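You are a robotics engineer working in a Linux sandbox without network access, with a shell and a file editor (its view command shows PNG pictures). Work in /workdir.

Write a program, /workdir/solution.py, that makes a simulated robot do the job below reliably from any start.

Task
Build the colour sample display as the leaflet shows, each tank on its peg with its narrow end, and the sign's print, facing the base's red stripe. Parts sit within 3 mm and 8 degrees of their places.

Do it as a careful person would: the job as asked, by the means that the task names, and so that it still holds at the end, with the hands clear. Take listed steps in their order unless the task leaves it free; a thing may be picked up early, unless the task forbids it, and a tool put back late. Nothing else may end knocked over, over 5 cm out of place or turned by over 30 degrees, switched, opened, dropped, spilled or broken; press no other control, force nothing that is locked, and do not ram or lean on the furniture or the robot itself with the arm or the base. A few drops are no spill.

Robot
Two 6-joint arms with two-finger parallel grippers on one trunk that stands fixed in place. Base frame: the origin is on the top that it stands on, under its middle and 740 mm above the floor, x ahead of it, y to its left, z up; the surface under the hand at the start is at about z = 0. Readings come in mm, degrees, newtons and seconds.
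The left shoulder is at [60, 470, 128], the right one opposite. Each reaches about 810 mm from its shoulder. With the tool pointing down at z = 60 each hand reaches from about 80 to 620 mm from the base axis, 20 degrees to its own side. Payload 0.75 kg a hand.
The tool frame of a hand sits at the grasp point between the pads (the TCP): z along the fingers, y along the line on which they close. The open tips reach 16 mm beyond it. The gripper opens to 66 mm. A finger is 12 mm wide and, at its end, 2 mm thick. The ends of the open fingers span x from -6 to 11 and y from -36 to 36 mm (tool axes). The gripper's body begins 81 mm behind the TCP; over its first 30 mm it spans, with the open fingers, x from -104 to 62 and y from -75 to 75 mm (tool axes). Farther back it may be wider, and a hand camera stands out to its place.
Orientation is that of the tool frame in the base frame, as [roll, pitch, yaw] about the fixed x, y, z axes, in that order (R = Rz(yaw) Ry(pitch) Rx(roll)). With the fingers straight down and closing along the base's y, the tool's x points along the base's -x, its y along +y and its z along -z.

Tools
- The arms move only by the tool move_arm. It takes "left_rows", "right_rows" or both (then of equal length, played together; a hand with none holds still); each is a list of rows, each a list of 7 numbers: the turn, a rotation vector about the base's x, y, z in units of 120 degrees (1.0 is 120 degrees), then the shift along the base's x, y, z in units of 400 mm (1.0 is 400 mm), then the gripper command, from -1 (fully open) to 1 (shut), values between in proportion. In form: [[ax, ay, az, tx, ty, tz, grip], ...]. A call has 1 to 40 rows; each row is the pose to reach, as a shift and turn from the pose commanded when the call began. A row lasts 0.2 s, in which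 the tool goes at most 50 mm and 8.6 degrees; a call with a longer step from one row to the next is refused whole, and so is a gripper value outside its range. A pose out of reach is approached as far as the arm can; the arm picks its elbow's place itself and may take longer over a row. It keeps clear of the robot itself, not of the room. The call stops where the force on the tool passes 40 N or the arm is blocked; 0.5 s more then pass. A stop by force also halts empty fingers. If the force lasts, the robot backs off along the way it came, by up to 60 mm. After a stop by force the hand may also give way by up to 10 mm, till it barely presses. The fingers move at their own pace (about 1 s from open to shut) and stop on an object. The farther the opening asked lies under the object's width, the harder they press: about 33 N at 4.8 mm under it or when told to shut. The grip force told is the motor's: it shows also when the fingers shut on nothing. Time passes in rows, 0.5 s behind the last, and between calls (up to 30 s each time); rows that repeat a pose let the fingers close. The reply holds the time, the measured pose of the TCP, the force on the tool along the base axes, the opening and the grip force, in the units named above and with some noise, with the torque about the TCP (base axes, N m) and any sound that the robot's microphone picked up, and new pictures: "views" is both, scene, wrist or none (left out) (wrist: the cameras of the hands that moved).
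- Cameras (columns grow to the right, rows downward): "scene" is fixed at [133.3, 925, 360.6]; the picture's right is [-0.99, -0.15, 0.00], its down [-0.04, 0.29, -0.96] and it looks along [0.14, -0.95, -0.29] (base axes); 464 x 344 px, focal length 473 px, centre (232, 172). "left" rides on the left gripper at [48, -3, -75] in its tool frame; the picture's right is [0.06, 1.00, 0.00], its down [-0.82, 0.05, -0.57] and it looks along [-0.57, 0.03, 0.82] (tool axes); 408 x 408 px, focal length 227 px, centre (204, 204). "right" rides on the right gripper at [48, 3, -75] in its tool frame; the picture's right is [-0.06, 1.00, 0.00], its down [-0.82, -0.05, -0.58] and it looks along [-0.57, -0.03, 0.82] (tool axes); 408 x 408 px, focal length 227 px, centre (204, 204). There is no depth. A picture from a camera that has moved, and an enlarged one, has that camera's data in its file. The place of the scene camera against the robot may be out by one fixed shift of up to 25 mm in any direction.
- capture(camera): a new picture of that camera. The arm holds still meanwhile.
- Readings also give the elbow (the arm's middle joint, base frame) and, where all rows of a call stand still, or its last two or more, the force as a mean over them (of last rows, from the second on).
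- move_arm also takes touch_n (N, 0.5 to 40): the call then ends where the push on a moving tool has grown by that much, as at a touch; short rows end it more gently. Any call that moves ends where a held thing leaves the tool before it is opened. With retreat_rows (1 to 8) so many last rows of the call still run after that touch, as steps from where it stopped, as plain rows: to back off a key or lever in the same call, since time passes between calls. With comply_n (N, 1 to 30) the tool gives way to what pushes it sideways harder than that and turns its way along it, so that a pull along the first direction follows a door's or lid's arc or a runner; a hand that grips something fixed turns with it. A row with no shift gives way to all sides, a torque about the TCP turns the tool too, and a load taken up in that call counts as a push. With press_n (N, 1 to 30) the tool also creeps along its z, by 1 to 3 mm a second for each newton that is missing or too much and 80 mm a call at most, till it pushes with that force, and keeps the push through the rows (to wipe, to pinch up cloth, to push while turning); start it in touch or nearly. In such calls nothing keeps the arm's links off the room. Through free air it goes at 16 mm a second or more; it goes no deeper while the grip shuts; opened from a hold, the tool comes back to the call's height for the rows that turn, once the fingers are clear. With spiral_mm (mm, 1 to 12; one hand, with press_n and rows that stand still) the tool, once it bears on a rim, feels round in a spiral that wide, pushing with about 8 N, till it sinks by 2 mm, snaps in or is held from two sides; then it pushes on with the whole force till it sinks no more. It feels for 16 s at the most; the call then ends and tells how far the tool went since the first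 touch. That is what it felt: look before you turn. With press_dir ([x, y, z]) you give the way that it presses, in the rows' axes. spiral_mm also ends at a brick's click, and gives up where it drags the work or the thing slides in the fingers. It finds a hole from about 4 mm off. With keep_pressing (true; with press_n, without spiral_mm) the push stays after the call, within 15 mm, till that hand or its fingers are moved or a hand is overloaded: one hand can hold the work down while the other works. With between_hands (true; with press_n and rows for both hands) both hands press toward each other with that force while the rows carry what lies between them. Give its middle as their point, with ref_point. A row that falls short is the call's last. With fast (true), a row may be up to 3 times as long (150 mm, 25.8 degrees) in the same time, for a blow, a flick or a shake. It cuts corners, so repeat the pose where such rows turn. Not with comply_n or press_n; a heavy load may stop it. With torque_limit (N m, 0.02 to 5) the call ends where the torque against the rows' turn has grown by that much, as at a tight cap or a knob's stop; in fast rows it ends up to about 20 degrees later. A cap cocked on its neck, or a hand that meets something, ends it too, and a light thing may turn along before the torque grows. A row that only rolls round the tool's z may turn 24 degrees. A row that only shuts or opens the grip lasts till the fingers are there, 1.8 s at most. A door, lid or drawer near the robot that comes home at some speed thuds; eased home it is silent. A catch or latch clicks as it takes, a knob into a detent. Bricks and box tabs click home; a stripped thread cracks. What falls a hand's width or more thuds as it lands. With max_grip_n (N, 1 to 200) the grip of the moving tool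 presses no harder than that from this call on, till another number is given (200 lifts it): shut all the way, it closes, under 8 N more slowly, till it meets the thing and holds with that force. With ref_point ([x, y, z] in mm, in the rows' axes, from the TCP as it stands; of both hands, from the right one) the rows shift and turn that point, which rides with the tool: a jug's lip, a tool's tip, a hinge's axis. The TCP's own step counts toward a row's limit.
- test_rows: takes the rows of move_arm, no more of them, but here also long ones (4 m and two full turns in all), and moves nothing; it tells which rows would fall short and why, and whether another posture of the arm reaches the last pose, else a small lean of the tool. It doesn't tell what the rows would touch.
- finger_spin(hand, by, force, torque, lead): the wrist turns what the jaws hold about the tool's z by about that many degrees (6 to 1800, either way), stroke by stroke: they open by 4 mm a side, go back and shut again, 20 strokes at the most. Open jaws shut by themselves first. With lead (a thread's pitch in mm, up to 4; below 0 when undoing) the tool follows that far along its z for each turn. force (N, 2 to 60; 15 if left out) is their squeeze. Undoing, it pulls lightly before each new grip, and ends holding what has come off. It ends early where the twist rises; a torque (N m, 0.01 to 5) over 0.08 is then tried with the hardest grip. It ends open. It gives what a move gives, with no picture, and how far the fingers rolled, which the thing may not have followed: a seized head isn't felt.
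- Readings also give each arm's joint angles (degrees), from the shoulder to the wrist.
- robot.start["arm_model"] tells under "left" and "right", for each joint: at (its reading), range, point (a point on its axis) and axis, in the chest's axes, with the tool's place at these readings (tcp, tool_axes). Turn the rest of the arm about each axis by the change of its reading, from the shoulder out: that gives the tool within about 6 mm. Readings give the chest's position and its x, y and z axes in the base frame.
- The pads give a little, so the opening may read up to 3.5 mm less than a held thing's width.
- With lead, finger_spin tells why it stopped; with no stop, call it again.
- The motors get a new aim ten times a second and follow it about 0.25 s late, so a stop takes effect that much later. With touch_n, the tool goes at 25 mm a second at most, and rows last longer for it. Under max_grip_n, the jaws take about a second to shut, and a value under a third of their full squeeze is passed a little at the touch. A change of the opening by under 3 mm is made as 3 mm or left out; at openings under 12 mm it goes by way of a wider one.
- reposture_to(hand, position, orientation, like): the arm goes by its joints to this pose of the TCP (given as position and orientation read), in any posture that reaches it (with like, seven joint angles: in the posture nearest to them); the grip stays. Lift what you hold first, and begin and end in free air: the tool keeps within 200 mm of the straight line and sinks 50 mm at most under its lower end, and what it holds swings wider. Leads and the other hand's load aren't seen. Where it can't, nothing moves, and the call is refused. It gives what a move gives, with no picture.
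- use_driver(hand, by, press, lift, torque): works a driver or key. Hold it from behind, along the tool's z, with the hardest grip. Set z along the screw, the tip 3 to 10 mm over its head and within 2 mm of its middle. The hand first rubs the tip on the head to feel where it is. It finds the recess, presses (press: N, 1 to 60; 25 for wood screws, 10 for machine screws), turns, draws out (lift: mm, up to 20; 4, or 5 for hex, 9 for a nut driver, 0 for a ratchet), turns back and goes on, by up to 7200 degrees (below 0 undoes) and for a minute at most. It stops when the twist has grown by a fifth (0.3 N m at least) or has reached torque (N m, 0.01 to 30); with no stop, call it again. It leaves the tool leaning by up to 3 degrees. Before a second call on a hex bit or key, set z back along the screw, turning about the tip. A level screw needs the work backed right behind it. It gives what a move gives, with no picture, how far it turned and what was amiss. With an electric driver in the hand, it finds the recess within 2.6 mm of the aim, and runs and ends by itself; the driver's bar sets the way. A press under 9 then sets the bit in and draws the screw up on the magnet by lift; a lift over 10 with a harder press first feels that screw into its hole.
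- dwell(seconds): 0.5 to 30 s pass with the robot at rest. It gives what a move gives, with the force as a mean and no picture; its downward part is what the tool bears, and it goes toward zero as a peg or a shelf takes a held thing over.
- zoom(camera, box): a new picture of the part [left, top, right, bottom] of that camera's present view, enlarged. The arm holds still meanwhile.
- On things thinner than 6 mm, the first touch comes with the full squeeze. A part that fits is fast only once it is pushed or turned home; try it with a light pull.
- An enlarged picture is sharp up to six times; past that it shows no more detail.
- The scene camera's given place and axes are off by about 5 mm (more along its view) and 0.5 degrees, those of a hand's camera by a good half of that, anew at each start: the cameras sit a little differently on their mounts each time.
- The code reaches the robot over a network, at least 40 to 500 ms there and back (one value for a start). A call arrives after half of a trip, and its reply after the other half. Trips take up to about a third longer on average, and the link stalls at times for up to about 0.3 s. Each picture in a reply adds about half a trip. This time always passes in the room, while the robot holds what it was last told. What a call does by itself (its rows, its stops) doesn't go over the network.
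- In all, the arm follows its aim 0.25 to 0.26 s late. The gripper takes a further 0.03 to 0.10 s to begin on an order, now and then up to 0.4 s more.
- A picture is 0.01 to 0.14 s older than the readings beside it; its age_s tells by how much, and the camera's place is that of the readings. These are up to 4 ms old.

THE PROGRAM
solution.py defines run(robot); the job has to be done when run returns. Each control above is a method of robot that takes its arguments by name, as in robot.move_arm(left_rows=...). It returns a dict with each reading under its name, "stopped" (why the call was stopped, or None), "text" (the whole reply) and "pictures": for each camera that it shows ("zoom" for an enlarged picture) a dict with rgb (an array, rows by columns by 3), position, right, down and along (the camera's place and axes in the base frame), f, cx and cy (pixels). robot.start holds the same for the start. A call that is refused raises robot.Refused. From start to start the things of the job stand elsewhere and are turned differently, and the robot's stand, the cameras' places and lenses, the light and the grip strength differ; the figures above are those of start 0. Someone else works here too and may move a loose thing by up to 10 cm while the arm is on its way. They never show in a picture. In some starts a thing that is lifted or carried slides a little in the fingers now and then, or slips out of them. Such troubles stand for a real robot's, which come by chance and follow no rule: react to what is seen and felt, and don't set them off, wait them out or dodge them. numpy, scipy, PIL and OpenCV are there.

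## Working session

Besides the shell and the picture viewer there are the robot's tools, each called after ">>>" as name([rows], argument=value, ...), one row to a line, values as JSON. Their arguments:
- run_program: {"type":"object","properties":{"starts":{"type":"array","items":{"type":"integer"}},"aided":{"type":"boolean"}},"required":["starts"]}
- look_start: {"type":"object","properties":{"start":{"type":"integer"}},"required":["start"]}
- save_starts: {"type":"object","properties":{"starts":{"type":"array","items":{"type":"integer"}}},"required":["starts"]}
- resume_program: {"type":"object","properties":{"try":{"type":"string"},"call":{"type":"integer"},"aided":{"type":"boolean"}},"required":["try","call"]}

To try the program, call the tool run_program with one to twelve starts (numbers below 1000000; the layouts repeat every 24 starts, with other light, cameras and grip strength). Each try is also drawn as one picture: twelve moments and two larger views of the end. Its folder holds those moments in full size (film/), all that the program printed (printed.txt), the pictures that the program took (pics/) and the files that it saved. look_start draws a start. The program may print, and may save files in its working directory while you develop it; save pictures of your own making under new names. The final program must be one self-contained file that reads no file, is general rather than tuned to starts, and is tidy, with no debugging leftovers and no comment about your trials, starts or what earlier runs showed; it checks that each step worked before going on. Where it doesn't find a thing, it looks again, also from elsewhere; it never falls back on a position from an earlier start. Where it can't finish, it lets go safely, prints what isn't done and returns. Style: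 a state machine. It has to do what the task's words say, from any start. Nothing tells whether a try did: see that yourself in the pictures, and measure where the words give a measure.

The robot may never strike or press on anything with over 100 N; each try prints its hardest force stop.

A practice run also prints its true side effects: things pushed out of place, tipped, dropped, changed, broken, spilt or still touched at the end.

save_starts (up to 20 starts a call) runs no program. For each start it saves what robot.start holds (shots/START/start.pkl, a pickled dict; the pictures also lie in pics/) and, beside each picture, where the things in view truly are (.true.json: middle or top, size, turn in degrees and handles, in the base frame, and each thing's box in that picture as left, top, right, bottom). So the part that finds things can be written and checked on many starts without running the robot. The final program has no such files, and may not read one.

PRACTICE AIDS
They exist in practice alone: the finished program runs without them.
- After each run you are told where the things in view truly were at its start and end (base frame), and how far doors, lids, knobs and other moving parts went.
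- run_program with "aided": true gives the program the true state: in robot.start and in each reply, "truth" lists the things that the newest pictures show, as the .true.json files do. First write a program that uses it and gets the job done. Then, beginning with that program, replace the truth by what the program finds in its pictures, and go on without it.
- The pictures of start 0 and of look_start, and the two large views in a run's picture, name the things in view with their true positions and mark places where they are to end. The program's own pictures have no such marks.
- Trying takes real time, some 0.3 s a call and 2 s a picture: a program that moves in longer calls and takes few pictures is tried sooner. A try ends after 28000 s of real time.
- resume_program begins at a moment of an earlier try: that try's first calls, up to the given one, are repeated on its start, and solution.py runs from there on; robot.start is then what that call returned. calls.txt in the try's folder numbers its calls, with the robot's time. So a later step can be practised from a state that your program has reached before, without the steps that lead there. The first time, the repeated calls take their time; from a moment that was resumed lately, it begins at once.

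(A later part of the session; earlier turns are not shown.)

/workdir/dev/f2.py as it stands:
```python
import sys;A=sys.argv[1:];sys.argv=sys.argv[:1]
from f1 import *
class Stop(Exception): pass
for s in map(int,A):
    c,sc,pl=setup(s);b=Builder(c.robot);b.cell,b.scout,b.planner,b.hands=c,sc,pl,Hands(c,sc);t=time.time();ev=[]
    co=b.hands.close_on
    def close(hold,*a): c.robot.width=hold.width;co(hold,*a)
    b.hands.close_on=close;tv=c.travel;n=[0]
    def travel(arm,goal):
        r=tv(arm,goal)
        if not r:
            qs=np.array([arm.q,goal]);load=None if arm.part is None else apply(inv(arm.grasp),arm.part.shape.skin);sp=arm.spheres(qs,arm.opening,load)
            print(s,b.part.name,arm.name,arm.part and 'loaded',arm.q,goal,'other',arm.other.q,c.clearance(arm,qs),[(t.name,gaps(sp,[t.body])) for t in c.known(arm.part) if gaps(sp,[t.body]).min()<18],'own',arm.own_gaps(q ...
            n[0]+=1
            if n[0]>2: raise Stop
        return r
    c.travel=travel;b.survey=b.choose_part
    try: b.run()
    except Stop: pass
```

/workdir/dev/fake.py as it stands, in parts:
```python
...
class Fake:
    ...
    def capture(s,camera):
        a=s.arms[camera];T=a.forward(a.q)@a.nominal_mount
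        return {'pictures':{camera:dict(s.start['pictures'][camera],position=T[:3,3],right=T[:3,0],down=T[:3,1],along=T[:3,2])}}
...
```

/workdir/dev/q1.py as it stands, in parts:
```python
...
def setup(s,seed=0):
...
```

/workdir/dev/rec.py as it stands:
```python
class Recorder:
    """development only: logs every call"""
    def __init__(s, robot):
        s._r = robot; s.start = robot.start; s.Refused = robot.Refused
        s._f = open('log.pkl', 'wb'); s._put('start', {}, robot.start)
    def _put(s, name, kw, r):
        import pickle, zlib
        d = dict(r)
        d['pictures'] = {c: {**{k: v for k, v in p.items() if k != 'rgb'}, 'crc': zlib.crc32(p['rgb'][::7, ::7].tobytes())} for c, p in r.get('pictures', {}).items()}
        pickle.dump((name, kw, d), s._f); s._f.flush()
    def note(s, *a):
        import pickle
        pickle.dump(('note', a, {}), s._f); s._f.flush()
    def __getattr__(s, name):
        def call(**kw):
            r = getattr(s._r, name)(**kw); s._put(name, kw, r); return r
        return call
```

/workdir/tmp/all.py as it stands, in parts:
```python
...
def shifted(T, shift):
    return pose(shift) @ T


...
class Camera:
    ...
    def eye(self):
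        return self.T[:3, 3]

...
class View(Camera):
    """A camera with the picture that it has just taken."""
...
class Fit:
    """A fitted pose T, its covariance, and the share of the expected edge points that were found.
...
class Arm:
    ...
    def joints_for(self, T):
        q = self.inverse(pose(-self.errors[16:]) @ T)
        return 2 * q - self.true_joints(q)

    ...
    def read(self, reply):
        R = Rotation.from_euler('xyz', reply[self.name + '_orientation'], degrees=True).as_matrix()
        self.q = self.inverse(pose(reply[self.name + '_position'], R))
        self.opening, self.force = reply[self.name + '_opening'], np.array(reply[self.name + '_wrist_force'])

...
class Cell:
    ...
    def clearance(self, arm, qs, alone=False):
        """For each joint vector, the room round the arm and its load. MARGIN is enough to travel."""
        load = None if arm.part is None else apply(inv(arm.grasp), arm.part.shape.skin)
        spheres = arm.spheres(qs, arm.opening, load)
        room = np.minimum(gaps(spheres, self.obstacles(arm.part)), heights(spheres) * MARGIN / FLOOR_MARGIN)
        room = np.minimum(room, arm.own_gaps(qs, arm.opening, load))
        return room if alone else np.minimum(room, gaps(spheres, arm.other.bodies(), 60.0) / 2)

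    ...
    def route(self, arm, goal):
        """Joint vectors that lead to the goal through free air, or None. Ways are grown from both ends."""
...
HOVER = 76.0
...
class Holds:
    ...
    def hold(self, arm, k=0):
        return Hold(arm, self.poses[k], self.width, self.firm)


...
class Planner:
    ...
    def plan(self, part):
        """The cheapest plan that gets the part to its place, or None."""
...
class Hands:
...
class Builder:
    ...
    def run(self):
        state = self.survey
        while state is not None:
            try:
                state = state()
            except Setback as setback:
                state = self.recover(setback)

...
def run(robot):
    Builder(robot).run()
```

```bash
cd /workdir && cat src/h_scout.py src/j_gauge.py
```

```text
# ----------------------------------------------------------------------------------------------
# Scouting: surveying the table, and finding and measuring the things on it
# ----------------------------------------------------------------------------------------------
SPOTS = grid(np.arange(0, 800, 30), np.arange(-690, 470, 30), [15])
HALF_TURN = pose(R=rz(180))
PRINTED_BAND = grid(range(-90, 91, 3), [0], range(38, 62, 3))


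class Scout:
    """Takes the pictures of the table. views holds those of the survey."""

    def __init__(self, cell):
        self.cell = cell
        self.views, self.plain, self.looked_last = [], None, None

    def explore(self, arm, worth):
        """Looks over the spots that are worth most, and marks down those that were seen."""
        def seen(camera):
            ways = SPOTS - camera.eye
            ranges = np.linalg.norm(ways, axis=1)
            return camera.sees(SPOTS, 10) * np.clip(2.4 * -ways[:, 2] / ranges - 1.1, 0, 1) * (ranges < 650)

        cell = self.cell
        arm.set_opening(MAX_OPENING)
        worth *= cell.walls.shape.distances(apply(inv(cell.walls.T), SPOTS)) > -110 * (cell.rack.T is None)
        near = worth * (np.linalg.norm(SPOTS - arm.shoulder, axis=1) < 720) + 1e-9
        qs = cell.viewpoints(arm, cell.rng.choice(SPOTS, 200, p=near / near.sum()), (330, 520), 70)
        view = cell.look_from_best(arm, qs, lambda camera: seen(camera) @ worth)
        if view is not None:
            worth *= 1 - 0.8 * seen(view) * unhidden(SPOTS + 15 * Z, view.eye, cell.bodies())
        return view

    def survey(self, arm, count):
        """Looks over the arm's own side of the table, and learns how its camera sees the wood."""
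        worth = np.clip(1 - arm.side * SPOTS[:, 1] / 120, 0, 1)
        self.views += [view for view in (self.explore(arm, worth) for _ in range(count)) if view is not None]
        arm.wood = wood_tone([view for view in self.views if view.arm is arm] or [self.cell.look(arm)])

    # Calibrating
    def sight_base(self, view):
        """The base's fit in this one view, without any knowledge of its place; None if it doesn't show."""
        fits = []
        for contrast, T in hunt([view], KINDS[BASE], 'black', [], self.cell.rng)[:2]:
            for guess in (T, T @ HALF_TURN):
                stripe = apply(guess, grid(range(-110, 111, 20), range(-95, -60, 4), [0]))
                if contrast > 0.3 and share_of(view, 'red', stripe) > 0.12:
                    fits.append(locate([view], BASE, guess, play(guess, (2.5, 2.5, 4), 9)))
        best = max(fits, key=lambda fit: fit.score, default=None)
        return best if best is not None and best.quality > 0.65 and best.found > 80 else None

    def first_sighting(self):
        """A calibration begun from the survey's best sight of the base; None if there is none."""
        sightings = [(view, self.sight_base(view)) for view in self.views]
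        sightings = [(view, fit) for view, fit in sightings if fit is not None]
        if not sightings:
            return None
        view, fit = max(sightings, key=lambda sighting: sighting[1].score)
        calibration = Calibration(self.cell.arms, pose(fit.T[:3, 3] * (1, 1, 0) + BASE_TOP * Z, rz(yaw_of(fit.T))))
        for view, fit in sightings:
            calibration.add(view, fit)
        return calibration

    def calibrate(self, arm, calibration, count):
        """Adds so many sightings from the postures that tell most. False if the base won't show as expected."""
        def worth(camera):
            covariance = expected_covariance(camera, BASE, base, []) + SIGHTING_NOISE
            whole = camera.sees(apply(base, KINDS[BASE].inside)).mean()
            return whole * np.linalg.slogdet(np.eye(6) + np.linalg.solve(covariance, doubts[bytes(camera.q)]))[1]

        wanted = len(calibration.sightings[arm]) + count
        for _ in range(2 * count):
            base = calibration.base()
            qs = self.cell.viewpoints(arm, base[None, :3, 3], (235, 380), 60)
            doubts = dict(zip(map(bytes, qs), calibration.doubt(arm, qs)))
            view = self.cell.look_from_best(arm, qs, worth)
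            if view is not None:
                fit = locate([view], BASE, base, 1.3 * np.linalg.cholesky(calibration.doubt(arm, view.q[None])[0]).T)
                fit = fit if fit.quality > 0.65 else self.sight_base(view)
                if fit is not None:
                    calibration.add(view, fit)
            if len(calibration.sightings[arm]) >= wanted:
                return True
        return False

    # What the survey shows
    def measure_walls(self):
        """Puts the walls where the table's wood ends."""
        def end(ends, lines):
            for reach, points in zip(ends, lines):
                wood = np.concatenate([colour_at(view, 'wood', points) for view in self.views])
                if wood.sum() < 0.5 * len(wood) + 2:
                    break
            return reach

        xs, ys = np.arange(740, 801, 10), np.arange(-585, -700, -10)
        self.cell.walls.T = pose((end(xs, [grid([x], range(-560, -380, 15), [0]) for x in xs]) - 5,
                                  end(ys, [grid(range(200, 700, 30), [y], [0]) for y in ys]) + 5, 0))

    def bare(self, points):
        """Which of these points are over plain wood."""
        size = np.ptp(TABLE, axis=0) // 5
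        if self.plain is None:
            squares = grid(*(np.arange(low, high, 5) + 2.5 for low, high in TABLE.T), [0])
            votes = np.zeros(len(squares))
            for view in self.views:
                seen = np.flatnonzero(view.sees(squares) & (unit(view.eye - squares)[:, 2] > 0.65))
                seen = seen[unhidden(squares[seen] + Z, view.eye, self.cell.bodies())]
                u, v = view.project(squares[seen]).round().astype(int).T
                smooth = view.edge_distances()[1][:, v, u].min(0) > 8
                votes[seen] += np.where(coloured(view, 'wood')[v, u] & smooth, 1, -2)
            self.plain = cv2.erode((votes > 0).reshape(size).astype(np.uint8), np.ones((3, 3), np.uint8))
        i, j = np.moveaxis(np.clip((points[..., :2] - TABLE[0]) // 5, 0, size - 1).astype(int), -1, 0)
        return self.plain[i, j] > 0

    # Finding things
    def identify(self, thing, views, decoys=()):
        """The likeliest pose at which the views show the thing's colour in its shape, or None."""
        cell, kind, fits = self.cell, thing.kind, []
        bodies = cell.bodies(thing)
        finds = hunt(views, kind, thing.colour, cell.known(thing) + list(decoys), cell.rng)
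        for contrast, T in finds[:4]:
            if contrast > max(0.15, 0.6 * finds[0][0]) and not any(fit.quality > 0.68 for _, fit in fits):
                clearest = sorted(views, key=lambda view: -clarity(view, kind, T, bodies))[:3]
                fits += [(contrast, locate(clearest, kind.shape, guess, kind.spread(guess), bodies, 0.68))
                         for guess in kind.ways_round(T)]
        fits = [(contrast + fit.quality, fit.T) for contrast, fit in fits if fit.quality > 0.45]
        return max(fits, key=lambda fit: fit[0], default=(0, None))[1]

    def recognise(self, thing, view, guesses, spread):
        """Whether the view shows the thing at about one of the guesses. If so, its pose is brought up to date."""
        kind, bodies = thing.kind, self.cell.bodies(thing)
        best = max((locate([view], kind.shape, T, spread(T), bodies, 0.75) for T in guesses), key=lambda fit: fit.quality)
        if best.quality < 0.55 or best.found < 20 or not shows_colour(view, thing, best.T, bodies):
            return False
        thing.T = best.T
        return True

    def inspect(self, thing):
        """A close look at where the thing should be. Returns whether it is there, and the arm that looked."""
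        def worth(camera):
            share = (camera.sees(inside) & unhidden(inside, camera.eye, bodies)).mean()
            return share ** 2 / (0.7 + pose_error(camera, thing.shape, T, bodies, apply(T, thing.shape.box)))

        cell, T = self.cell, thing.T
        middle, size = apply(T, thing.shape.middle), norm(thing.shape.box[0] - thing.shape.middle)
        inside, bodies = apply(T, thing.kind.inside), cell.bodies(thing)
        for arm in cell.free_arms(middle):
            arm.set_opening(MAX_OPENING)
            qs = cell.viewpoints(arm, middle[None], (150 + 0.5 * size, 350 + 0.5 * size), 40)
            view = cell.look_from_best(arm, qs, worth, round_about(thing, 25))
            if view is not None:
                there, self.looked_last = self.recognise(thing, view, thing.kind.ways_round(T), thing.kind.spread), arm
                if there and thing.shape is SIGN:
                    thing.T = print_side_right(view, thing.T)
                return there, arm
        return False, None

    def find(self, thing):
        """Makes sure where the thing is: looks where it was, else round there, else all over the table."""
        cell, decoys = self.cell, []
        worth = np.ones(len(SPOTS))
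        for T in (thing.T, thing.near):
            if T is not None:
                worth += 10 * np.exp(-(np.linalg.norm((SPOTS - T[:3, 3])[:, :2], axis=1) / 170) ** 2)
        for turn in range(20):
            view = None
            if thing.T is not None:
                there, arm = self.inspect(thing)
                if there:
                    return True
                decoys = decoys[-2:] + [Thing('decoy', thing.shape, 'printed', thing.T)] * (turn > 0)
                thing.T, view = None, arm and cell.look(arm)
            if view is None:
                spot = cell.rng.choice(SPOTS, p=worth ** 2 / (worth ** 2).sum())
                view = self.explore(cell.free_arms(spot)[0], worth)
            if view is not None:
                thing.T = self.identify(thing, [view], decoys)
        thing.T = None
        return False

    def find_rack(self, racked):
        """Finds the rack by the parts that stand in it, given as (part, its pose in the rack)."""
        cell = self.cell
        stock = Thing('stock', Group([(part.shape, P) for part, P in racked]), 'teal', cell.rack.T)
        stock.kind = stock_kind(stock.shape)
        for thing in [cell.rack] + [part for part, _ in racked]:
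            thing.T = None
        if stock.T is None:
            stock.T = self.identify(stock, self.views)
        cell.rack.T = stock.T
        if self.find(stock):
            for part, P in racked:
                part.T = stock.T @ P
        cell.rack.T = stock.T
        return stock.T is not None


def round_about(thing, margin):
    shape, T = thing.body
    return apply(T, shape.box + margin * np.sign(shape.box - shape.middle))


def clarity(camera, kind, T, bodies):
    """How much of the shape the camera has in view, and how near and how squarely."""
    points = apply(T, kind.inside)
    way = camera.eye - points.mean(0)
    share = (camera.sees(points) & unhidden(points, camera.eye, bodies)).mean()
    return share ** 2 * way[2] / norm(way) ** 2


def colour_at(view, colour, points):
    """For those of the points that are in view, whether they have this colour."""
    u, v = view.project(points[view.sees(points)]).round().astype(int).T
    return coloured(view, colour)[v, u]


def share_of(view, colour, points):
    marks = colour_at(view, colour, points)
    return marks.sum() / (len(marks) + 1)


def shows_colour(view, thing, T, bodies):
    """Whether the thing's colour is there. The flat parts are not asked: their shade goes with the angle."""
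    points = apply(T, thing.kind.inside)
    return thing.shape is not TANK or share_of(view, thing.colour, points[unhidden(points, view.eye, bodies)]) > 0.35


def print_side_right(view, T):
    """The sign's pose T, turned round if the face in view belies where its print is."""
    way = unit(view.eye - T[:3, 3]) @ -T[:3, 1]
    band = colour_at(view, 'teal', apply(T, PRINTED_BAND))
    if abs(way) > 0.3 and len(band) > 150 and (band.mean() > 0.97 if way > 0 else band.mean() < 0.8):
        return T @ HALF_TURN
    return T


def expected_covariance(camera, shape, T, others):
    """How well a picture from this camera would give the shape's pose."""
    points, normals = outline(camera, shape, T, others, 6)
    J = np.einsum('ni,nij->nj', normals, camera.jacobian(apply(T, points), T[:3, 3]))
    return np.linalg.inv(J.T @ J + 0.01 * np.eye(6))


def pose_error(camera, shape, T, others, points, axes=np.eye(3)):
    """By about how many mm along the axes a picture from this camera would misplace the points, as parts of the shape."""
    J = np.concatenate([np.cross(points[:, None] - T[:3, 3], axes) * RAD, np.tile(axes, (len(points), 1, 1))], 2)
    return np.sqrt(np.einsum('nij,jk,nik', J, expected_covariance(camera, shape, T, others), J) / len(points))


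# ----------------------------------------------------------------------------------------------
# Gauging a part against the display. Turns and shifts are given as (degrees, mm).
# ----------------------------------------------------------------------------------------------
PLAY = {BASE: (0, 0), PANEL: ((0.15, 1, 0.5), (0.5, 0.5, 0.2)), SHELF: ((0.5, 0.1, 0.25), (0.6, 0.6, 0.2))}
DRIFT, CAMERA_PLAY = ((0.02, 0.02, 0.2), (0.7, 0.7, 0.05)), (0.2, 1.0)


class DisplayMoved(Setback):
    """The display does not show where it stood."""


class Gauging:
    """The part's fit and its place as one camera sees them, and how far the part's key points are from theirs.

    Tabs and pegs centre a part that is down on them, and the frame sways with the hand. Only the sign can be down
    and yet adrift along its slots.
    """

    def __init__(self, part, fit, place):
        keys = FITTINGS[part.shape].keys
        offsets = apply(inv(place) @ fit.T, keys) - keys
        self.fit, self.T, self.place = fit, fit.T, place
        self.lowest, self.height = np.sort(offsets[:, 2])
        self.aside, self.turn = np.linalg.norm(offsets[:, :2], axis=1).max(), norm(difference(fit.T, place)[:3])
        self.adrift = abs(offsets[0, 0]) * (part.shape is SIGN)

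    def home(self, allowance=0.0):
        return self.height < 2.8 + allowance and self.adrift < 1.4 + allowance and self.aside < 7 and self.turn < 7


class Gauge:
    def __init__(self, cell):
        self.cell = cell

    def frame(self, part):
        """The base, panels and shelves that stand round the part: the things, and their bodies."""
        cell = self.cell
        things = [thing for thing in cell.panels + cell.shelves if thing.seated and thing is not part]
        slots = [x for x in SLOTS if all(thing.place[0, 3] != x for thing in things)]
        return [cell.base] + things, [(base_shape(slots), cell.base.T)] + [thing.body for thing in things]

    def post_observer(self, arm, part, place, worker):
        """Takes a free arm to where its camera best shows the part at its place. False if there is no such spot."""
        def worth(camera):
            way = unit(camera.eye - keys.mean(0))
            errors = [pose_error(camera, shape, T, others + [(part.shape, above)] + frame, keys, across)
                      for shape, T in [(part.shape, above)] + bearers]
            beside_own = norm(np.cross(way, unit(own_eye - keys.mean(0)))) if part.shape is TANK else 1
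            return np.clip(2 * way[2], 0.05, 1) ** 3 * beside_own / (0.3 + norm(errors)) ** 2

        cell, fitting = self.cell, FITTINGS[part.shape]
        things, frame = self.frame(part)
        above, others = shifted(place, (fitting.depth + 10) * Z), cell.bodies(part, *things)
        own_eye = arm.other.camera_at(worker[-1])[:3, 3]
        keys, across = apply(above, fitting.keys), np.diag(fitting.weights) @ place[:3, :3].T
        bearers = [frame[k] for k in set(nearest_bodies(apply(place, fitting.keys), frame))]
        arm.set_opening(MAX_OPENING)
        qs = cell.viewpoints(arm, keys.mean(0)[None], (230, 430), 120)
        for q in worker if len(qs) else []:
            qs = qs[gaps(arm.spheres(qs, MAX_OPENING), arm.other.bodies(q), 60.0) > 2 * MARGIN]
        return cell.go_to_best(arm, qs[:60], worth)

    def look(self, part, arms):
        """These arms' views of the part and of what stands round it."""
        cell, (shape, T) = self.cell, part.body
        nearby = np.vstack([apply(P, body.skin) for body, P in self.frame(part)[1]])
        nearby = nearby[np.linalg.norm(nearby - apply(T, shape.middle), axis=1) < (110 if shape is TANK else 220)]
        return [cell.look(arm, np.vstack([round_about(part, 8), nearby])) for arm in arms]

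    def gauge(self, part, place, views, spread):
        """Fits the part and the display together, and follows the display if it has shifted a little.

        What may be off: the part by its spread, the display, each piece of it, and each camera. A part that is held
        goes with the first view's camera.
        """
        def pieces(part_pose):
            return [(view, *body, [(shape, part_pose), *frame[:k], *frame[k + 1:], *others], drift + plays[k] - camera)
                    for view, camera in zip(views, cameras) for k, body in enumerate(frame)]

        cell, (shape, T) = self.cell, part.body
        (things, frame), base, centre = self.frame(part), cell.base.T, T[:3, 3]
        others, origin = cell.bodies(part, *things), pose(centre)
        spreads = ([spread, play(origin, *DRIFT, base)] + [play(origin, *PLAY[thing.shape], thing.T) for thing in things]
                   + [play(origin, *CAMERA_PLAY, view.T) for view in views])
        (own, drift), plays, cameras = np.split(np.eye(len(spreads)), [2, 2 + len(things)])
        carrier = drift if part.holder is None else cameras[0]

        x, whole = np.zeros((len(spreads), 6)), Group([(body, inv(base) @ P) for body, P in frame])
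        for view, camera in zip(views, cameras):
            fit = locate([view], whole, base, play(base, 0.3, 1.8, origin), [(shape, T)] + others, 0.7)
            if fit.quality < 0.4 and fit.score < -30:
                raise DisplayMoved('the display is not where it was')
            x -= np.outer(camera, difference(fit.T @ inv(base) @ origin, origin))
        x = relate(pieces(T), spreads, x, centre, (3, 2))[0]

        carried = motion(carrier @ x, centre) @ T
        fit = locate_widely([view.moved(motion(camera @ x, centre)) for view, camera in zip(views, cameras)],
                            shape, carried, spread, frame + others)
        x[0] = difference(fit.T, carried)
        spreads[0] = spread * max(0.5, np.sqrt(x[0] @ information_of(spread) @ x[0]) / 2)
        sightings = [(view, shape, T, frame + others, own + carrier - camera) for view, camera in zip(views, cameras)]
        x, covariance, agreements = relate(sightings + pieces(fit.T), spreads, x, centre, (3, 2, 2))

        keys = apply(place, FITTINGS[shape].keys)
        ends = np.array([apply(motion((drift + plays[k] - cameras[0]) @ x, centre), key)
                         for key, k in zip(keys, nearest_bodies(keys, frame))])
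        yaw = np.cross(unit(keys[1] - keys[0]), unit(ends[1] - ends[0]))[2] / RAD
        cell.move_display(motion(drift @ x, centre) @ base)
        fit = Fit(motion((own + carrier - cameras[0]) @ x, centre) @ T, covariance[:6, :6],
                  np.concatenate(agreements[:len(views)]))
        return Gauging(part, fit, motion(np.r_[yaw * Z, (ends - keys).mean(0)], keys.mean(0)) @ place)

    def confirm(self, part, arms):
        """Whether these arms' cameras show a part that no hand holds at home. Its pose is brought up to date."""
        def gauged(turn, shift):
            part.T = place = self.cell.base.T @ part.place
            return self.gauge(part, place, views, play(place, turn, shift, place))

        part.T, part.seated = self.cell.base.T @ part.place, False
        views = self.look(part, arms)
        seen = gauged((1, 1, 2), (1.5, 1, 0.5))
        if seen.fit.quality < 0.6 or not seen.home(0.8):
            free = gauged(4, 3)
            seen = free if free.fit.quality > seen.fit.quality + 0.1 or not seen.home(0.8) else seen
        part.seated = seen.fit.quality > 0.45 and seen.home(0.8)
        part.T = self.cell.base.T @ part.place if part.seated else seen.T
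        return part.seated


def nearest_bodies(points, bodies):
    return np.argmin([shape.distances(apply(inv(T), points)) for shape, T in bodies], 0)


def locate_widely(views, shape, T, spread, others=()):
    """The shape's fit within the spread, or beyond it if the fit there is clearly better."""
    fit = locate(views, shape, T, spread, others, 0.72)
    if fit.quality < 0.7 or fit.weakest < 0.3:
        wider = locate(views, shape, T, 3 * spread, others, 0.9)
        if wider.quality + 0.1 * wider.weakest > fit.quality + 0.1 * fit.weakest + 0.08:
            return wider
    return fit
```

```bash
cd /workdir && cat src/i_plan.py; cat dev/f1.py dev/fake.py dev/x6.py
```

```text
# ----------------------------------------------------------------------------------------------
# Planning: which hand holds a part how, and whether it has to change hands on the way to its place
# ----------------------------------------------------------------------------------------------
HOVER = 76.0
HANDOVER_COST, RELAY_COST = 7.0, 9.0
Hold = collections.namedtuple('Hold', 'arm grasp width firm')
Plan = collections.namedtuple('Plan', 'cost hold goal taker relay', defaults=(None, False))
SIGHT_LINE = np.linspace((42, 0, -62, 0), (22, 0, -20, 0), 5)


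class Holds:
    """Ways to hold a shape where it has this width: the tool's poses in its frame, the least awkward first.

    Only firm holds will do for seating. The others serve to get the part into a better position.
    """

    def __init__(self, width, firm, poses, costs):
        order = np.argsort(costs)[:np.isfinite(costs).sum()]
        self.width, self.firm, self.poses, self.costs = width, firm, np.array(poses)[order], np.array(costs)[order]

    def rated(self, extra):
        return Holds(self.width, self.firm, self.poses, self.costs + extra)

    def hold(self, arm, k=0):
        return Hold(arm, self.poses[k], self.width, self.firm)


def present_hold(arm):
    return Holds(arm.hold.width, arm.hold.firm, [arm.grasp], [0])


def opening_for(width):
    return min(width + 15, MAX_OPENING)


def off_the_table(tools, width):
    """The tool poses, raised a little where the finger tips would be under the table's top."""
    tips = apply(tools, np.vstack(fingers_at(opening_for(width), FINGER[:4])))
    return shifted(tools, np.multiply.outer(np.clip(-0.7 - tips[..., 2].min(-1), 0, 3.5), Z))


def clear_of(part, tools, width):
    """At which of the tool poses, given in the part's frame, the open hand is off the part."""
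    return gaps(placed(tools, hand_spheres(opening_for(width))), [(part.shape, np.eye(4))]) > 11


def upward(T):
    """The way in which a part at T is lifted."""
    return unit(T[:3, :3] @ np.round(T[2, :3] / abs(T[2, :3]).max() * 0.51))


def pinches(shape, width, axes, points, leans, rolls=(0,), cost=0):
    """Holds at these points from above any of the axes, closing along their y, leaning about it and rolled off it."""
    poses, costs, tips = [], [], np.vstack(fingers_at(opening_for(width), FINGER[:4]))
    for frame, point, yaw, lean, roll in itertools.product(axes, np.array(points, float), (0, 180), leans, rolls):
        R = upright(yaw, lean, roll)
        dip = ((tips - PAD) @ R[2]).min() + TIP - PAD[2]
        poses.append(pose(point - frame @ (R @ PAD + dip * Z), frame @ R))
        costs.append(cost + abs(roll) / 4 + ((lean + 8) / 35) ** 2 + ((point - shape.middle) @ frame[:, 0] / 40) ** 2)
    free = gaps(placed(np.array(poses), HAND_SPHERES), [(shape, np.eye(4))]) > 5
    return Holds(width, cost == 0, poses, np.where(free, costs, np.inf))


class Fitting:
    """How a shape is put in: its holds (the first for that), how deep it goes, and the points that have to meet."""

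    def __init__(self, holds, depth, keys, weights=(1, 1, 0.3), aside=0.0):
        self.holds, self.depth, self.keys = holds, depth, np.array(keys, float)
        self.weights, self.aside = weights, aside

    def approach(self, height):
        """The shift from the place at this height on the way in, in the base's axes."""
        return np.array([0, -self.aside * np.clip((height - self.depth - 4) / 10, 0, 1), height])


FITTINGS = {
    PANEL: Fitting([pinches(PANEL, 6, [rz(90)], [(0, 2, 51), (0, 32, 51), (0, 60, 56), (0, -28, 15), (0, -58, 15)],
                            range(-75, 76, 15)),
                    pinches(PANEL, 30, [ry(s) @ rz(s) for s in (-90, 90)], [(0, -64, 15)], (-20, 0, 20), cost=1)],
                   13, [(0, -41, -13), (0, 39, -13)]),
    SHELF: Fitting([pinches(SHELF, 56, [np.eye(3)], grid(range(-75, 76, 25), [0], [-4.5]), range(-45, 46, 15)),
                    pinches(SHELF, 56, [rx(180)], grid(range(-75, 76, 25), [0], [-1]), range(-45, 46, 15), cost=1)],
                   8, [(-114, 0, -6), (114, 0, -6)], aside=7),
    SIGN: Fitting([pinches(SIGN, 3, [np.eye(3)], grid((-100, -70, -35, 0, 35, 70, 100), [0], [50]),
                           range(-60, 61, 15))], 28, [(-114, 0, 0), (114, 0, 0)], (0.4, 1, 0.2)),
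    TANK: Fitting([pinches(TANK, 29.5, [rz(90)], [(0, 8, 7)], range(-50, 51, 10)),
                   pinches(TANK, 29.5, [rz(90)], [(0, 8, 7)], range(-45, 46, 15), (-22, -12, 12, 22), cost=1),
                   pinches(TANK, 52, [np.eye(3)], [(0, 0, 7)], range(-50, 51, 10), (-12, 0, 12), cost=4)],
                  8.4, [(0, -8, 0), (0, 8, 0)])}


def pairings(part, gives, takes):
    """The cost of each of the first holds against each hold by which the other hand may take the part over."""
    if not len(gives.poses) or not len(takes.poses):
        return np.zeros((0, len(takes.poses)))
    ways = np.concatenate([takes.poses @ pose(-back * Z) for back in (0, HOVER / 2)])
    spheres = placed(ways, hand_spheres(opening_for(takes.width)))
    room = np.array([gaps(spheres, hand_bodies(grasp, opening_for(gives.width))).reshape(2, -1).min(0)
                     for grasp in gives.poses[:40]])
    clear = [clear_of(part, holds.poses @ pose(-HOVER * Z), holds.width) for holds in (gives, takes)]
    costs = gives.costs[:40, None] + takes.costs + 30 / np.maximum(room, 9) - 1
    return np.where((room > 9) & np.outer(clear[0][:40], clear[1]), costs, np.inf)


class Planner:
    """A plan's goal is where the part goes with its hold: its place, a meeting with the taker, or a relay spot."""

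    def __init__(self, cell, scout):
        self.cell, self.scout = cell, scout
        self.failed = []

    def usable(self, arm, part, T, holds, spare=1.0):
        """The holds with which the arm can take or leave the part at T, with the cost of doing so added."""
        if not len(holds.poses):
            return holds
        tools, up = off_the_table(T @ holds.poses, holds.width), upward(T)
        outward = 5 * unit((T[:3, 3] - arm.shoulder) * (1, 1, 0))
        room = np.min([arm.room(shifted(tools, outward + height * up)) for height in (0, HOVER)], 0)
        costs = np.full(len(tools), np.inf)
        clear = clear_of(part, inv(T) @ shifted(tools, HOVER * up), holds.width)
        near = np.flatnonzero((room > 0.8 * spare - 0.5) & (tools[:, 2, 2] < -0.4) & clear)
        if len(near):
            stages = np.concatenate([shifted(tools[near], height * up) for height in (5, 22, 46, HOVER)])
            qs, opening = arm.joints_for(stages), opening_for(holds.width)
            spheres = arm.spheres(qs, opening)
            gap = np.min([gaps(spheres, self.cell.obstacles(part)), 3 * heights(spheres),
                          arm.own_gaps(qs, opening)], 0).reshape(4, -1).min(0)
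            sight = gaps(placed(tools[near], SIGHT_LINE), self.cell.obstacles(part))
            awkward = 12 / np.maximum(room[near], 0.3) + 14 / np.maximum(gap, 0.5) + np.maximum(14 - sight, 0) / 3
            costs[near] = np.where(gap > 2 * spare - 1.5, awkward, np.inf)
        for other, hold in self.failed:
            if other is part and hold.arm is arm:
                costs += 3 * (abs(difference(holds.poses, hold.grasp)).max(1) < 12)
        return holds.rated(costs)

    def can_leave(self, arm, part, T):
        """Whether the arm can leave the part at T as it holds it now."""
        return len(self.usable(arm, part, T, present_hold(arm), 0).poses) > 0

    def plan(self, part):
        """The cheapest plan that gets the part to its place, or None."""
        cell, families = self.cell, FITTINGS[part.shape].holds
        places = [cell.base.T @ part.place @ turn for turn in (np.eye(4), HALF_TURN)[:1 + (part.shape is SHELF)]]
        if part.holder is None:
            sources = [(arm, self.usable(arm, part, part.T, holds)) for arm in cell.arms for holds in families]
        else:
            sources = [(part.holder, present_hold(part.holder))]
        sources = sorted(((arm, holds) for arm, holds in sources if len(holds.poses)), key=lambda one: one[1].costs[0])
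        plans = []
        for (arm, holds), place in itertools.product(sources, places):
            both = self.usable(arm, part, place, holds.rated(0 if holds.firm else np.inf))
            if len(both.poses):
                plans.append(Plan(both.costs[0], both.hold(arm), place))
        ends = [(arm, self.usable(arm, part, place, families[0])) for arm in cell.arms for place in places]
        for ways, extra, fit in ((self.handovers, HANDOVER_COST, part.shape is not TANK),
                                 (self.relays, RELAY_COST, part.shape in (TANK, SHELF)),
                                 (self.detours, 3 * HANDOVER_COST, part.shape is not TANK)):
            for source, end in itertools.product(sources, ends):
                least = source[1].costs[0] + end[1].costs.min(initial=np.inf) + extra
                if fit and least < min((plan.cost for plan in plans), default=np.inf) - 1:
                    plans += [plan._replace(cost=plan.cost + extra) for plan in ways(part, *source, *end)]
        return min(plans, key=lambda plan: plan.cost, default=None)

    def handovers(self, part, giver, gives, taker, takes):
        if giver is taker:
            return []
        costs = pairings(part, gives, takes)
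        for i, j in zip(*np.unravel_index(np.argsort(costs, axis=None)[:12], costs.shape)):
            give, take = gives.hold(giver, i), takes.hold(taker, j)
            meeting = self.meeting(part, give, take) if np.isfinite(costs[i, j]) else None
            if meeting is not None:
                return [Plan(costs[i, j], give, meeting, take)]
        return []

    def detours(self, part, giver, gives, taker, takes):
        """A hand-over to the other arm, from which the giver can take the part back by a better hold."""
        between = FITTINGS[part.shape].holds[0]
        if giver is not taker:
            return []
        onward = pairings(part, takes, between).min(0, initial=np.inf) - between.costs
        return self.handovers(part, giver, gives, giver.other, between.rated(onward))

    def meeting(self, part, give, take):
        """A pose of the part in free air at which both arms have it by their holds, or None."""
        cell, size = self.cell, 8000
        R = Rotation.from_quat(cell.rng.standard_normal((size, 4))).as_matrix()
        poses = pose(cell.rng.uniform((180, -220, 130), (480, 220, 360), (size, 3)) - R @ part.shape.middle, R)
        stages = ((give, 0), (take, 0), (give, HOVER), (take, HOVER))
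        for hold, back in stages:
            poses = poses[hold.arm.room(poses @ hold.grasp @ pose(-back * Z)) > 10]
        poses = poses[np.argsort(sum((poses @ hold.grasp)[:, 2, 2] for hold in (give, take)) + poses[:, 2, 3] / 500)]
        obstacles = cell.obstacles(part)
        for T in poses[:40]:
            qs = [hold.arm.joints_for(T @ hold.grasp @ pose(-back * Z)) for hold, back in stages]
            spheres = [hold.arm.spheres(q[None], opening_for(hold.width), apply(inv(hold.grasp), part.shape.skin))
                       for (hold, _), q in zip(stages, qs)]
            if (all(gaps(some, obstacles)[0] > MARGIN and heights(some)[0] > FLOOR_MARGIN for some in spheres[:2])
                    and all(gaps(hold.arm.spheres(q[None], MAX_OPENING), obstacles)[0] > MARGIN
                            for (hold, _), q in zip(stages[2:], qs[2:]))
                    and all(gaps(spheres[k], stages[1 - k][0].arm.bodies(qs[1 - k])[3:])[0] > MARGIN for k in (0, 1))):
                return T
        return None

    def spots(self, part, arms):
        """Poses at which the part can lie on the bare table, the handiest for these arms first."""
        cell, size, kind = self.cell, 1500, KINDS[part.shape]
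        places = cell.rng.uniform((60, -500, 0), (640, 400, 0), (size, 3)) - part.shape.corners[:, 2].min() * Z
        reach = np.max([np.linalg.norm(places - arm.shoulder, axis=1) for arm in arms], 0)
        poses = pose(places, rz(cell.rng.uniform(-180, 180, size)))
        poses = poses[np.argsort(np.maximum(reach, 520) + cell.rng.uniform(0, 40, size))]
        poses = poses[self.scout.bare(apply(poses, np.vstack([kind.inside, kind.around]))).all(1)][:200]
        return poses[gaps(placed(poses, np.pad(part.shape.skin, ((0, 0), (0, 1)))), cell.obstacles(part)) > 18]

    def relays(self, part, first, puts, second, takes):
        plans = []
        for T in self.spots(part, (first, second))[:50]:
            put = self.usable(first, part, T, puts)
            take = self.usable(second, part, T, takes) if len(put.poses) else put
            if len(take.poses):
                plans.append(Plan(put.costs[0] + take.costs[0] - 4, put.hold(first), T, None, True))
                if len(plans) == 12:
                    break
        return plans
"""dry run of the whole state machine against the kinematic stand-in, with perception stubbed"""
from q1 import *
import fake,lib
class F(Fake):
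    def move_arm(s,**k):
        r=super().move_arm(**k)
        for n in('left','right'):
            if s.r[n+'_opening']<.1: s.r[n+'_opening']=r[n+'_opening']=s.width-1
        return r
    def zoom(s,camera,box): return {'pictures':{'zoom':s.capture(camera)['pictures'][camera]}}
lib.locate=lambda V,sh,T,*a,**k:Fit(T,np.eye(6),np.ones(100))
lib.relate=lambda V,sh,T,*a,**k:Fit(T,np.eye(6),np.ones(100))
lib.off_by=lambda *a:(0,0)
lib.shows_colour=lambda *a:True
lib.print_side_right=lambda v,T:T
import q1;q1.Fake=F
for s in map(int,sys.argv[1:]):
    c,sc,pl=setup(s);b=Builder(c.robot);b.cell,b.scout,b.planner,b.hands=c,sc,pl,Hands(c,sc);t=time.time();ev=[]
    co=b.hands.close_on
    def close(hold,*a): c.robot.width=hold.width;co(hold,*a)
    b.hands.close_on=close;rec=b.recover
    def recover(e): ev.append(f'{b.part.name}: {e}');return rec(e)
    b.recover=recover;b.survey=b.choose_part;b.run()
    print(s,sum(p.seated for p in c.parts),'calls',c.robot.calls,'rows',c.robot.rows,f'{time.time()-t:.0f}s',ev[:6],flush=True)
"""kinematic stand-in robot for offline checks"""
from lib import *
class Fake:
    class Refused(Exception): pass
    def __init__(s,start=0):
        s.start=pickle.load(open(f'/workdir/shots/{start}/start.pkl','rb'));s.r={k:v for k,v in s.start.items()};s.calls=0;s.rows=0
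        s.arms={n:Arm(s,n) for n in('left','right')};s.cmd={n:a.forward(a.aim) for n,a in s.arms.items()}
    def move_arm(s,**k):
        s.calls+=1
        for n,a in s.arms.items():
            if n+'_rows' in k:
                rows=np.array(k[n+'_rows']);s.rows+=len(rows);assert len(rows)<=40
                Ts=[s.cmd[n]]+[nudge(s.cmd[n],r[:6]*([120]*3+[400]*3)) for r in rows]
                for A,B in zip(Ts,Ts[1:]): d=difference(A,B);assert norm(d[:3])<8.6 and norm(d[3:])<50,d
                s.cmd[n]=Ts[-1];q=a.inverse(Ts[-1]);a.q=q+SAG*a.loads(q);T=a.forward(a.q)
                s.r[n+'_position']=T[:3,3];s.r[n+'_orientation']=Rotation.from_matrix(T[:3,:3]).as_euler('xyz',degrees=True);s.r[n+'_opening']=33*(1-rows[-1][6])
        return dict(s.r,stopped=None)
    def capture(s,camera):
        a=s.arms[camera];T=a.forward(a.q)@a.nominal_mount
        return {'pictures':{camera:dict(s.start['pictures'][camera],position=T[:3,3],right=T[:3,0],down=T[:3,1],along=T[:3,2])}}
    def note(s,*a): pass
def mkview(c,p,name,opening=66,other_q=None,other_opening=66):
    a=c.left if name=='left' else c.right
    a.q=a.inverse(camT(p)@inv(a.nominal_mount));a.opening=opening
    if other_q is not None: a.other.q,a.other.opening=other_q,other_opening
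    return View(a,p)
def truth(L,which=0):
    """every thing listed in the log (first sighting of each)"""
    out={}
    for n,k,r in L:
        tr=r.get('truth') or []
        for t in (tr['things'] if isinstance(tr,dict) else tr):
            key=t['name']+str(np.round(np.array(t['centre'])/8))
            out.setdefault(key,t)
    return list(out.values())
def views_of(L,c):
    V=[];p=None
    for n,k,r in L:
        if n in('capture','zoom'): p=list(r['pictures'].values())[0];tr=r.get('truth')
        if n=='note' and k[0]=='view':
            v=mkview(c,p,k[1],k[3],k[4],k[5]);v.truth=tr;v.file=p['file'];V.append(v)
    return V
# development harness: traces what the program does
import time,pickle,traceback,os
np.set_printoptions(precision=1,suppress=True,linewidth=220)
TR=open('trace.txt','w');CTX={'t':0,'n':0}
def say(*a): print(f"[{CTX['n']} {CTX['t']:.0f}s]",*a,file=TR,flush=True)
class Rec2(Recorder):
    def _put(s,name,kw,r):
        if name!='start': CTX['n']+=1
        CTX['t']=r.get('time',CTX['t']);CTX['last']=r;CTX.setdefault('tr',{}).update({'display base':t for t in r.get('truth') or [] if 'display base' in t['name']});super()._put(name,kw,r)
def wrap(owner,name,after=None,before=None):
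    f=owner[name] if isinstance(owner,dict) else getattr(owner,name)
    def g(*a,**k):
        if before: before(*a,**k)
        t=time.process_time();r=f(*a,**k)
        if after: after(r,time.process_time()-t,*a,**k)
        return r
    g.__name__=name
    if isinstance(owner,dict): owner[name]=g
    else: setattr(owner,name,g)
def P(T): return 'None' if T is None else f'{T[:3,3]} y{yaw_of(T):.1f} t{tilt_of(T):.1f}'
def snapshot(b):
    c=b.cell
    return dict(arms=[{k:getattr(a,k) for k in('errors','slop','wood','grasp','q','aim','grip','opening','way_out')}|{'part':a.part and c.things.index(a.part)}|(dict(held=a.hold.grasp,width=a.hold.width,firm=a.hold.firm) if a.hold else {}) for a in c.arms],
                things=[(t.T,t.seated) for t in c.things],walls=c.walls.T,part=b.part and c.things.index(b.part),plain=b.scout.plain,more=[(t.source,t.near) for t in c.things])
def instrument(robot,b):
    c=b.cell
    for st in 'survey calibrate take_stock choose_part find_part find_display make_plan pick hand_over relay seat put_aside review finish'.split():
        if hasattr(Builder,st): wrap(Builder,st,before=lambda s,st=st:(robot.note('state',st,CTX['n'],snapshot(s)),say('==',st,s.part.name if s.part else '') if st not in('choose_part','make_plan') else 0))
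    wrap(Builder,'recover',before=lambda s,e:say('!!! SETBACK',e,'openings',[a.opening for a in c.arms]))
    def looked(v,t,cell,arm,points=None): v.n=CTX['n'];robot.note('view',arm.name,v.q,arm.opening,arm.other.q,arm.other.opening,v.n,snapshot(b))
    wrap(Cell,'look',looked)
    wrap(Scout,'identify',lambda r,t,s,th,V,*a:say(' identify',th.name,P(r),f'{t:.1f}s'))
    wrap(Scout,'recognise',lambda r,t,s,th,v,G,sp:say(' recognise',th.name,r,P(th.T),'d',difference(th.T,G[0]),'q',CTX['q'][-len(G):],f'{t:.1f}s'))
    CTX['q']=[]
    def located(f,t,V,shape,T,*a,**k):
        CTX['q'].append(round(f.quality,2))
        if c.base.T is not None: robot.note('fit',[getattr(v,'n',0) for v in V],[v.T for v in V],next((n for n in('PANEL','SHELF','SIGN','TANK','BASE','LEAFLET') if globals()[n] is shape),'GROUP'),T,f.T,f.quality,CTX['n'])
        CTX.setdefault('fits',[]).append((f,T))
    wrap(globals(),'locate',located)
    def measured(G,t,g,part,place,views,sp):
        F=CTX['fits'][CTX['f0']:];rel=difference(inv(G.place)@G.T,np.eye(4));f=G.fit
        robot.note('measure',c.things.index(part),f.T,G.place,CTX['n'])
        say('  gauge',' '.join(f'a{x.quality:.2f}/{x.found:.0f}/{norm(apply(x.T@inv(T),f.T[:3,3])-f.T[:3,3]):.1f}' for x,T in F[:len(views)]),f'q {f.quality:.2f}/{f.found:.0f} slid',difference(f.T,CTX['T0']),'rel',rel,'true',TRUE(part,G.T),f'{t:.1f}s')
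    def TRUE(part,T):
        key={PANEL:'side panel',SHELF:'pegged',SIGN:'header'}.get(part.shape,part.colour+' sample');tr=CTX.get('tr',{})
        ts=[t for t in CTX['last'].get('truth') or [] if key in t['name']]
        if not ts or 'display base' not in tr: return ''
        t=min(ts,key=lambda t:norm(np.array(t['centre'])-apply(T,part.shape.middle)));bs=tr['display base'];B=pose(np.array(bs['centre'])+10*Z,rz(bs['yaw']))
        return apply(inv(B),t['centre'])-apply(part.place,np.array([0,0,13.4]) if part.shape is TANK else part.shape.middle),t['tilt']
    wrap(Gauge,'gauge',measured,lambda g,part,*a:CTX.update(f0=len(CTX.get('fits',[])),T0=part.body[1]))
    wrap(Gauge,'confirm',lambda r,t,*a:say('  confirm',r))
    wrap(Planner,'plan',lambda p,t,s,part:say(' plan',None if p is None else (f'{p.cost:.1f}',p.hold.arm.name,'H' if p.taker else 'R' if p.relay else 'D',p.hold.width,apply(p.hold.grasp,PAD),f'lean {180-tilt_of(p.hold.grasp):.0f}',f'goal {p.goal[:3,3]}'),f'{t:.1f}s'))
    def mark(*a,**k): CTX['n0']=CTX['n']
    wrap(Arm,'settle',lambda r,t,a,T,k,up,tol:say('  settle',CTX['n']-CTX['n0'],f'steps, off {r:.1f} F {a.force@up:.1f}'),mark)
    wrap(Arm,'press',lambda r,t,a,T,k:say('  press',CTX['n']-CTX['n0'],'steps',a.misses(T,k,Z)[0].mean(0),f'{a.misses(T,k,Z)[1]:.1f}','F',a.force),mark)
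    wrap(Hands,'close_on',lambda r,t,h,p,T,hold,*a:say('  closed',hold.arm.opening))
    wrap(Gauge,'post_observer',lambda r,t,*a:say('  observer',r,f'{t:.1f}s'))
    wrap(Scout,'calibrate',lambda r,t,s,arm,cal,n:say(' calibrated',arm.name,r,len(cal.sightings[arm]),P(cal.base())))
    wrap(Scout,'measure_walls',lambda r,t,s:say(' walls',c.walls.T[:2,3]))
    wrap(Cell,'travel',lambda r,t,*a:r or say('  travel failed',f'{t:.1f}s'))
def run(robot):
    robot=Rec2(robot);b=Builder(robot);instrument(robot,b)
    if 'cell' in globals().get('HOOKS',{}): HOOKS['cell'](robot,b)
    try: b.run()
    except Exception: traceback.print_exc(file=TR);raise
    finally: robot.note('state','end',CTX['n'],snapshot(b));say('END',sum(p.seated for p in b.cell.parts),f'cpu {time.process_time():.0f}')
```

```bash
cd /workdir && cat dev/q1.py dev/lib.py dev/build.py dev/ed.py; cat > dev/f1.py <<'EOF'
"""dry run of the whole state machine against the kinematic stand-in, with edge finding stubbed"""
from q1 import *
import fake,lib
class F(Fake):
    def move_arm(s,**k):
        r=super().move_arm(**k)
        for n in('left','right'):
            if s.r[n+'_opening']<.1: s.r[n+'_opening']=r[n+'_opening']=s.width-1
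        return r
    def zoom(s,camera,box): return {'pictures':{'zoom':s.capture(camera)['pictures'][camera]}}
lib.locate=lambda V,sh,T,*a,**k:Fit(T,np.eye(6),np.ones(100))
lib.View.edges_across=lambda s,uv,n,r:(np.zeros(len(uv)),np.ones(len(uv)))
lib.shows_colour=lambda *a:True
lib.print_side_right=lambda v,T:T
import q1;q1.Fake=F
for s in map(int,sys.argv[1:]):
    c,sc,pl=setup(s);b=Builder(c.robot);b.cell,b.scout,b.planner,b.hands=c,sc,pl,Hands(c,sc,pl);t=time.time();ev=[]
    co=b.hands.close_on
    def close(part,T,hold,*a): c.robot.width=hold.width;co(part,T,hold,*a)
    b.hands.close_on=close;rec=b.recover
    def recover(e): ev.append(f'{b.part.name}: {e}');return rec(e)
    b.recover=recover;b.survey=b.choose_part;b.run()
    print(s,sum(p.seated for p in c.parts),'calls',c.robot.calls,'rows',c.robot.rows,f'{time.time()-t:.0f}s',ev[:6],flush=True)
EOF
cd dev && (timeout 550 python3 f1.py 0 & timeout 550 python3 f1.py 7; wait)
```

```text
"""plans every part of every layout from the true places, with noise"""
from fake import *
LAY=pickle.load(open('/workdir/tmp/layouts.pkl','rb'))
def setup(s,seed=0):
    f=Fake(s);c=Cell(f);sc=Scout(c);T=LAY[s];g=lambda n:[t for t in T if n in t['name']];rng=np.random.default_rng(seed);c.rng=rng
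    P=lambda t,z:pose((*(t['centre'][:2]+rng.normal(0,1.5,2)),z),rz(t['yaw']+rng.normal(0,.5)))
    for a in c.arms: a.slop=0;a.errors=rng.normal(size=len(ERROR_SPREAD))*ERROR_SPREAD*0.7
    c.base.T=P(g('base')[0],20);c.sign.T=P(g('sign')[0],4);c.rack.T=c.sign.T@inv(IN_RACK[2])
    for p,R in zip(c.panels,IN_RACK): p.T=c.rack.T@R
    for p,t in zip(c.shelves,g('pegged')):
        p.T=P(t,max(6,t['centre'][2]-1.2))
        if t['tilt']>2:
            r=min((apply(inv(p.T),np.array(x['centre'])) for x in g('rest')),key=norm);a=t['tilt']+rng.normal(0,1)
            p.T=p.T@pose(R=rx(a*np.sign(r[1])) if a>13 else ry(-a*np.sign(r[0])) if abs(r[0])>50 else rx(a*np.sign(r[1])))
    for p in c.tanks: t=g(p.colour+' sample')[0];p.T=P(t,0)
    c.leaflet.T=P(g('leaflet')[0],0)@pose((0,-95,0)) if g('leaflet') else pose((LEAF.get(s,(570,0))+(0,)),rz(-90))
    c.walls.T=pose((785,min(-585,min(p.T[1,3] for p in c.tanks)-85),0))
    rests=[(solid_shape(grid((-85,85),(-18,18),(0,16))),P(t,0)) for t in g('rest')]
    sc.bare=lambda pts:np.all([sh.distances(apply(inv(T),pts.reshape(-1,3)))>8 for sh,T in rests],0).reshape(pts.shape[:-1])
    if s in TRUE: c.leaflet.T,c.walls.T=TRUE[s]
    return c,sc,Planner(c,sc)
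LEAF={};TRUE=pickle.load(open('/workdir/tmp/true_room.pkl','rb')) if os.path.exists('/workdir/tmp/true_room.pkl') else {}
if __name__=='__main__':
  for s in map(int,sys.argv[1:]):
   for seed in range(int(os.environ.get('N',2))):
    c,sc,pl=setup(s,seed);out=[];t=time.time()
    for p in c.parts:
        plan=pl.plan(p)
        out.append('NONE' if plan is None else f"{plan.hold.arm.name[0]}{'H' if plan.taker else 'R' if plan.relay else ''}{plan.cost:.0f}")
        p.T=c.base.T@p.place
    print(s,' '.join(out),f'{time.time()-t:.0f}s',flush=True)
import sys,glob,os
sys.path[:0]=['/workdir/dev','/workdir/tmp']
exec(compile(''.join(open(f).read() for f in sorted(glob.glob('/workdir/src/*.py'))),'/workdir/tmp/all.py','exec'))
open('/workdir/tmp/all.py','w').write(''.join(open(f).read() for f in sorted(glob.glob('/workdir/src/*.py'))))
import log,time,pickle,json
from mont import mont
np.set_printoptions(precision=2,suppress=True,linewidth=200)
def camT(p):
    u,_,v=np.linalg.svd(np.array([p['right'],p['down'],p['along']],float).T);return pose(p['position'],u@v)
def draw(view,bodies,k=1,others=(),sp=4):
    im=cv2.resize(view.rgb,None,fx=k,fy=k,interpolation=cv2.INTER_CUBIC)
    for i,(sh,T) in enumerate(bodies):
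        P,n=outline(view,sh,T,[b for j,b in enumerate(bodies) if j!=i]+list(others),sp)
        if not len(P): continue
        uv=view.project(apply(T,P));o,w=view.edges_across(uv,n,2)
        for u,oo,ww in zip(uv,o,w):
            x,y=np.round((u+.5)*k-.5).astype(int);im[y:y+1+(k>1),x:x+1+(k>1)]=(0,255,0) if ww>.3 and abs(oo)<1.2 else (255,0,255)
    return im
import sys,glob
src=''.join(open(f).read() for f in sorted(glob.glob('/workdir/src/*.py')))
if len(sys.argv)>1:
    src+='\n\n'+open('/workdir/dev/rec.py').read()+''.join('\n\n'+open(a).read() for a in sys.argv[1:])
open('/workdir/solution.py','w').write(src)
def sub(p,a,b,n=1):
    p='/workdir/src/'+p if '/' not in p else p
    s=open(p).read();assert a in s,(p,a);open(p,'w').write(s.replace(a,b,n))
def between(p,a,b,new):
    p='/workdir/src/'+p if '/' not in p else p
    s=open(p).read();i=s.index(a);j=len(s) if b is None else s.index(b,i);open(p,'w').write(s[:i]+new+s[j:])
0 13 calls 511 rows 2111 237s ['side panel: no free way', 'side panel: no free way', 'side panel: no free way', 'side panel: no free way', 'side panel: no free way', 'side panel: no free way']
7 13 calls 1479 rows 5094 326s ['side panel: the part does not go in', 'sign: the part does not go in', 'sign: the part does not go in', 'sign: the part does not go in', 'sign: the part does not go in', 'sign: the part does not go in']
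```

```bash
cd /workdir/dev && cat > t1.py <<'EOF'
from q1 import *
c,sc,pl=setup(0)
print(c.clearance(c.left,c.left.q[None]),c.clearance(c.right,c.right.q[None]))
p=pl.plan(c.panels[0]);a=p.hold.arm;print(a.name,p.cost)
a.opening=21
goal=a.joints_for(shifted(c.panels[0].T@p.hold.grasp,HOVER*Z));print(goal,c.clearance(a,goal[None]),c.clearance(a,goal[None],True))
t=time.time();print(c.route(a,goal),time.time()-t)
EOF
python3 t1.py
```

```text
[30.] [29.28]
left 2.3541877156074795
[ 13.35 -11.82 116.57   3.1   75.63   6.78] [30.] [30.]
[array([ 13.35, -11.82, 116.57,   3.1 ,  75.63,   6.78])] 0.1091451644897461
```

```bash
cd /workdir/dev && sed -n 1,200p f1.py > f2.py && python3 - <<'EOF'
s=open('/workdir/dev/f2.py').read()
s=s.replace("    def recover(e): ev.append(f'{b.part.name}: {e}');return rec(e)\n","""    def recover(e):
        import traceback;traceback.print_exception(e);pickle.dump(([a.q for a in c.arms]),open('/tmp/q.pkl','wb'))
        for a in c.arms: print(a.name,a.q,a.opening,a.part,c.clearance(a,a.q[None]),c.clearance(a,a.q[None],True))
        arm,goal=LAST;print('goal',goal,c.clearance(arm,goal[None]),c.clearance(arm,goal[None],True))
        sys.exit()
    tr=c.travel
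    def travel(arm,goal):
        global LAST;LAST=arm,goal;return tr(arm,goal)
    c.travel=travel
""")
open('/workdir/dev/f2.py','w').write(s)
EOF
timeout 300 python3 f2.py 0
```

```text
left [  4.74  -1.97 104.28   3.12  77.71  -1.58] 5 <lib.Thing object at 0x7f65dcc6c4d0> [28.53] [28.53]
right [ 14.26 -22.12  99.89  -0.13 102.03  -0.51] 66.0 None [28.53] [28.53]
goal [ 81.72  45.65  30.55   3.08 104.32   2.13] [5.3] [5.3]Traceback (most recent call last):
  File "/workdir/tmp/all.py", line 2126, in run
    state = state()
  File "/workdir/tmp/all.py", line 2204, in seat
    self.hands.seat(self.part, self.plan.goal)
    ~~~~~~~~~~~~~~~^^^^^^^^^^^^^^^^^^^^^^^^^^^
  File "/workdir/tmp/all.py", line 2073, in seat
    self.reach(arm, shifted(place @ arm.grasp, cell.base.T[:3, :3] @ fitting.approach(HOVER)))
    ~~~~~~~~~~^^^^^^^^^^^^^^^^^^^^^^^^^^^^^^^^^^^^^^^^^^^^^^^^^^^^^^^^^^^^^^^^^^^^^^^^^^^^^^^^
  File "/workdir/tmp/all.py", line 1966, in reach
    raise Setback('no free way')
lib.Setback: no free way
```

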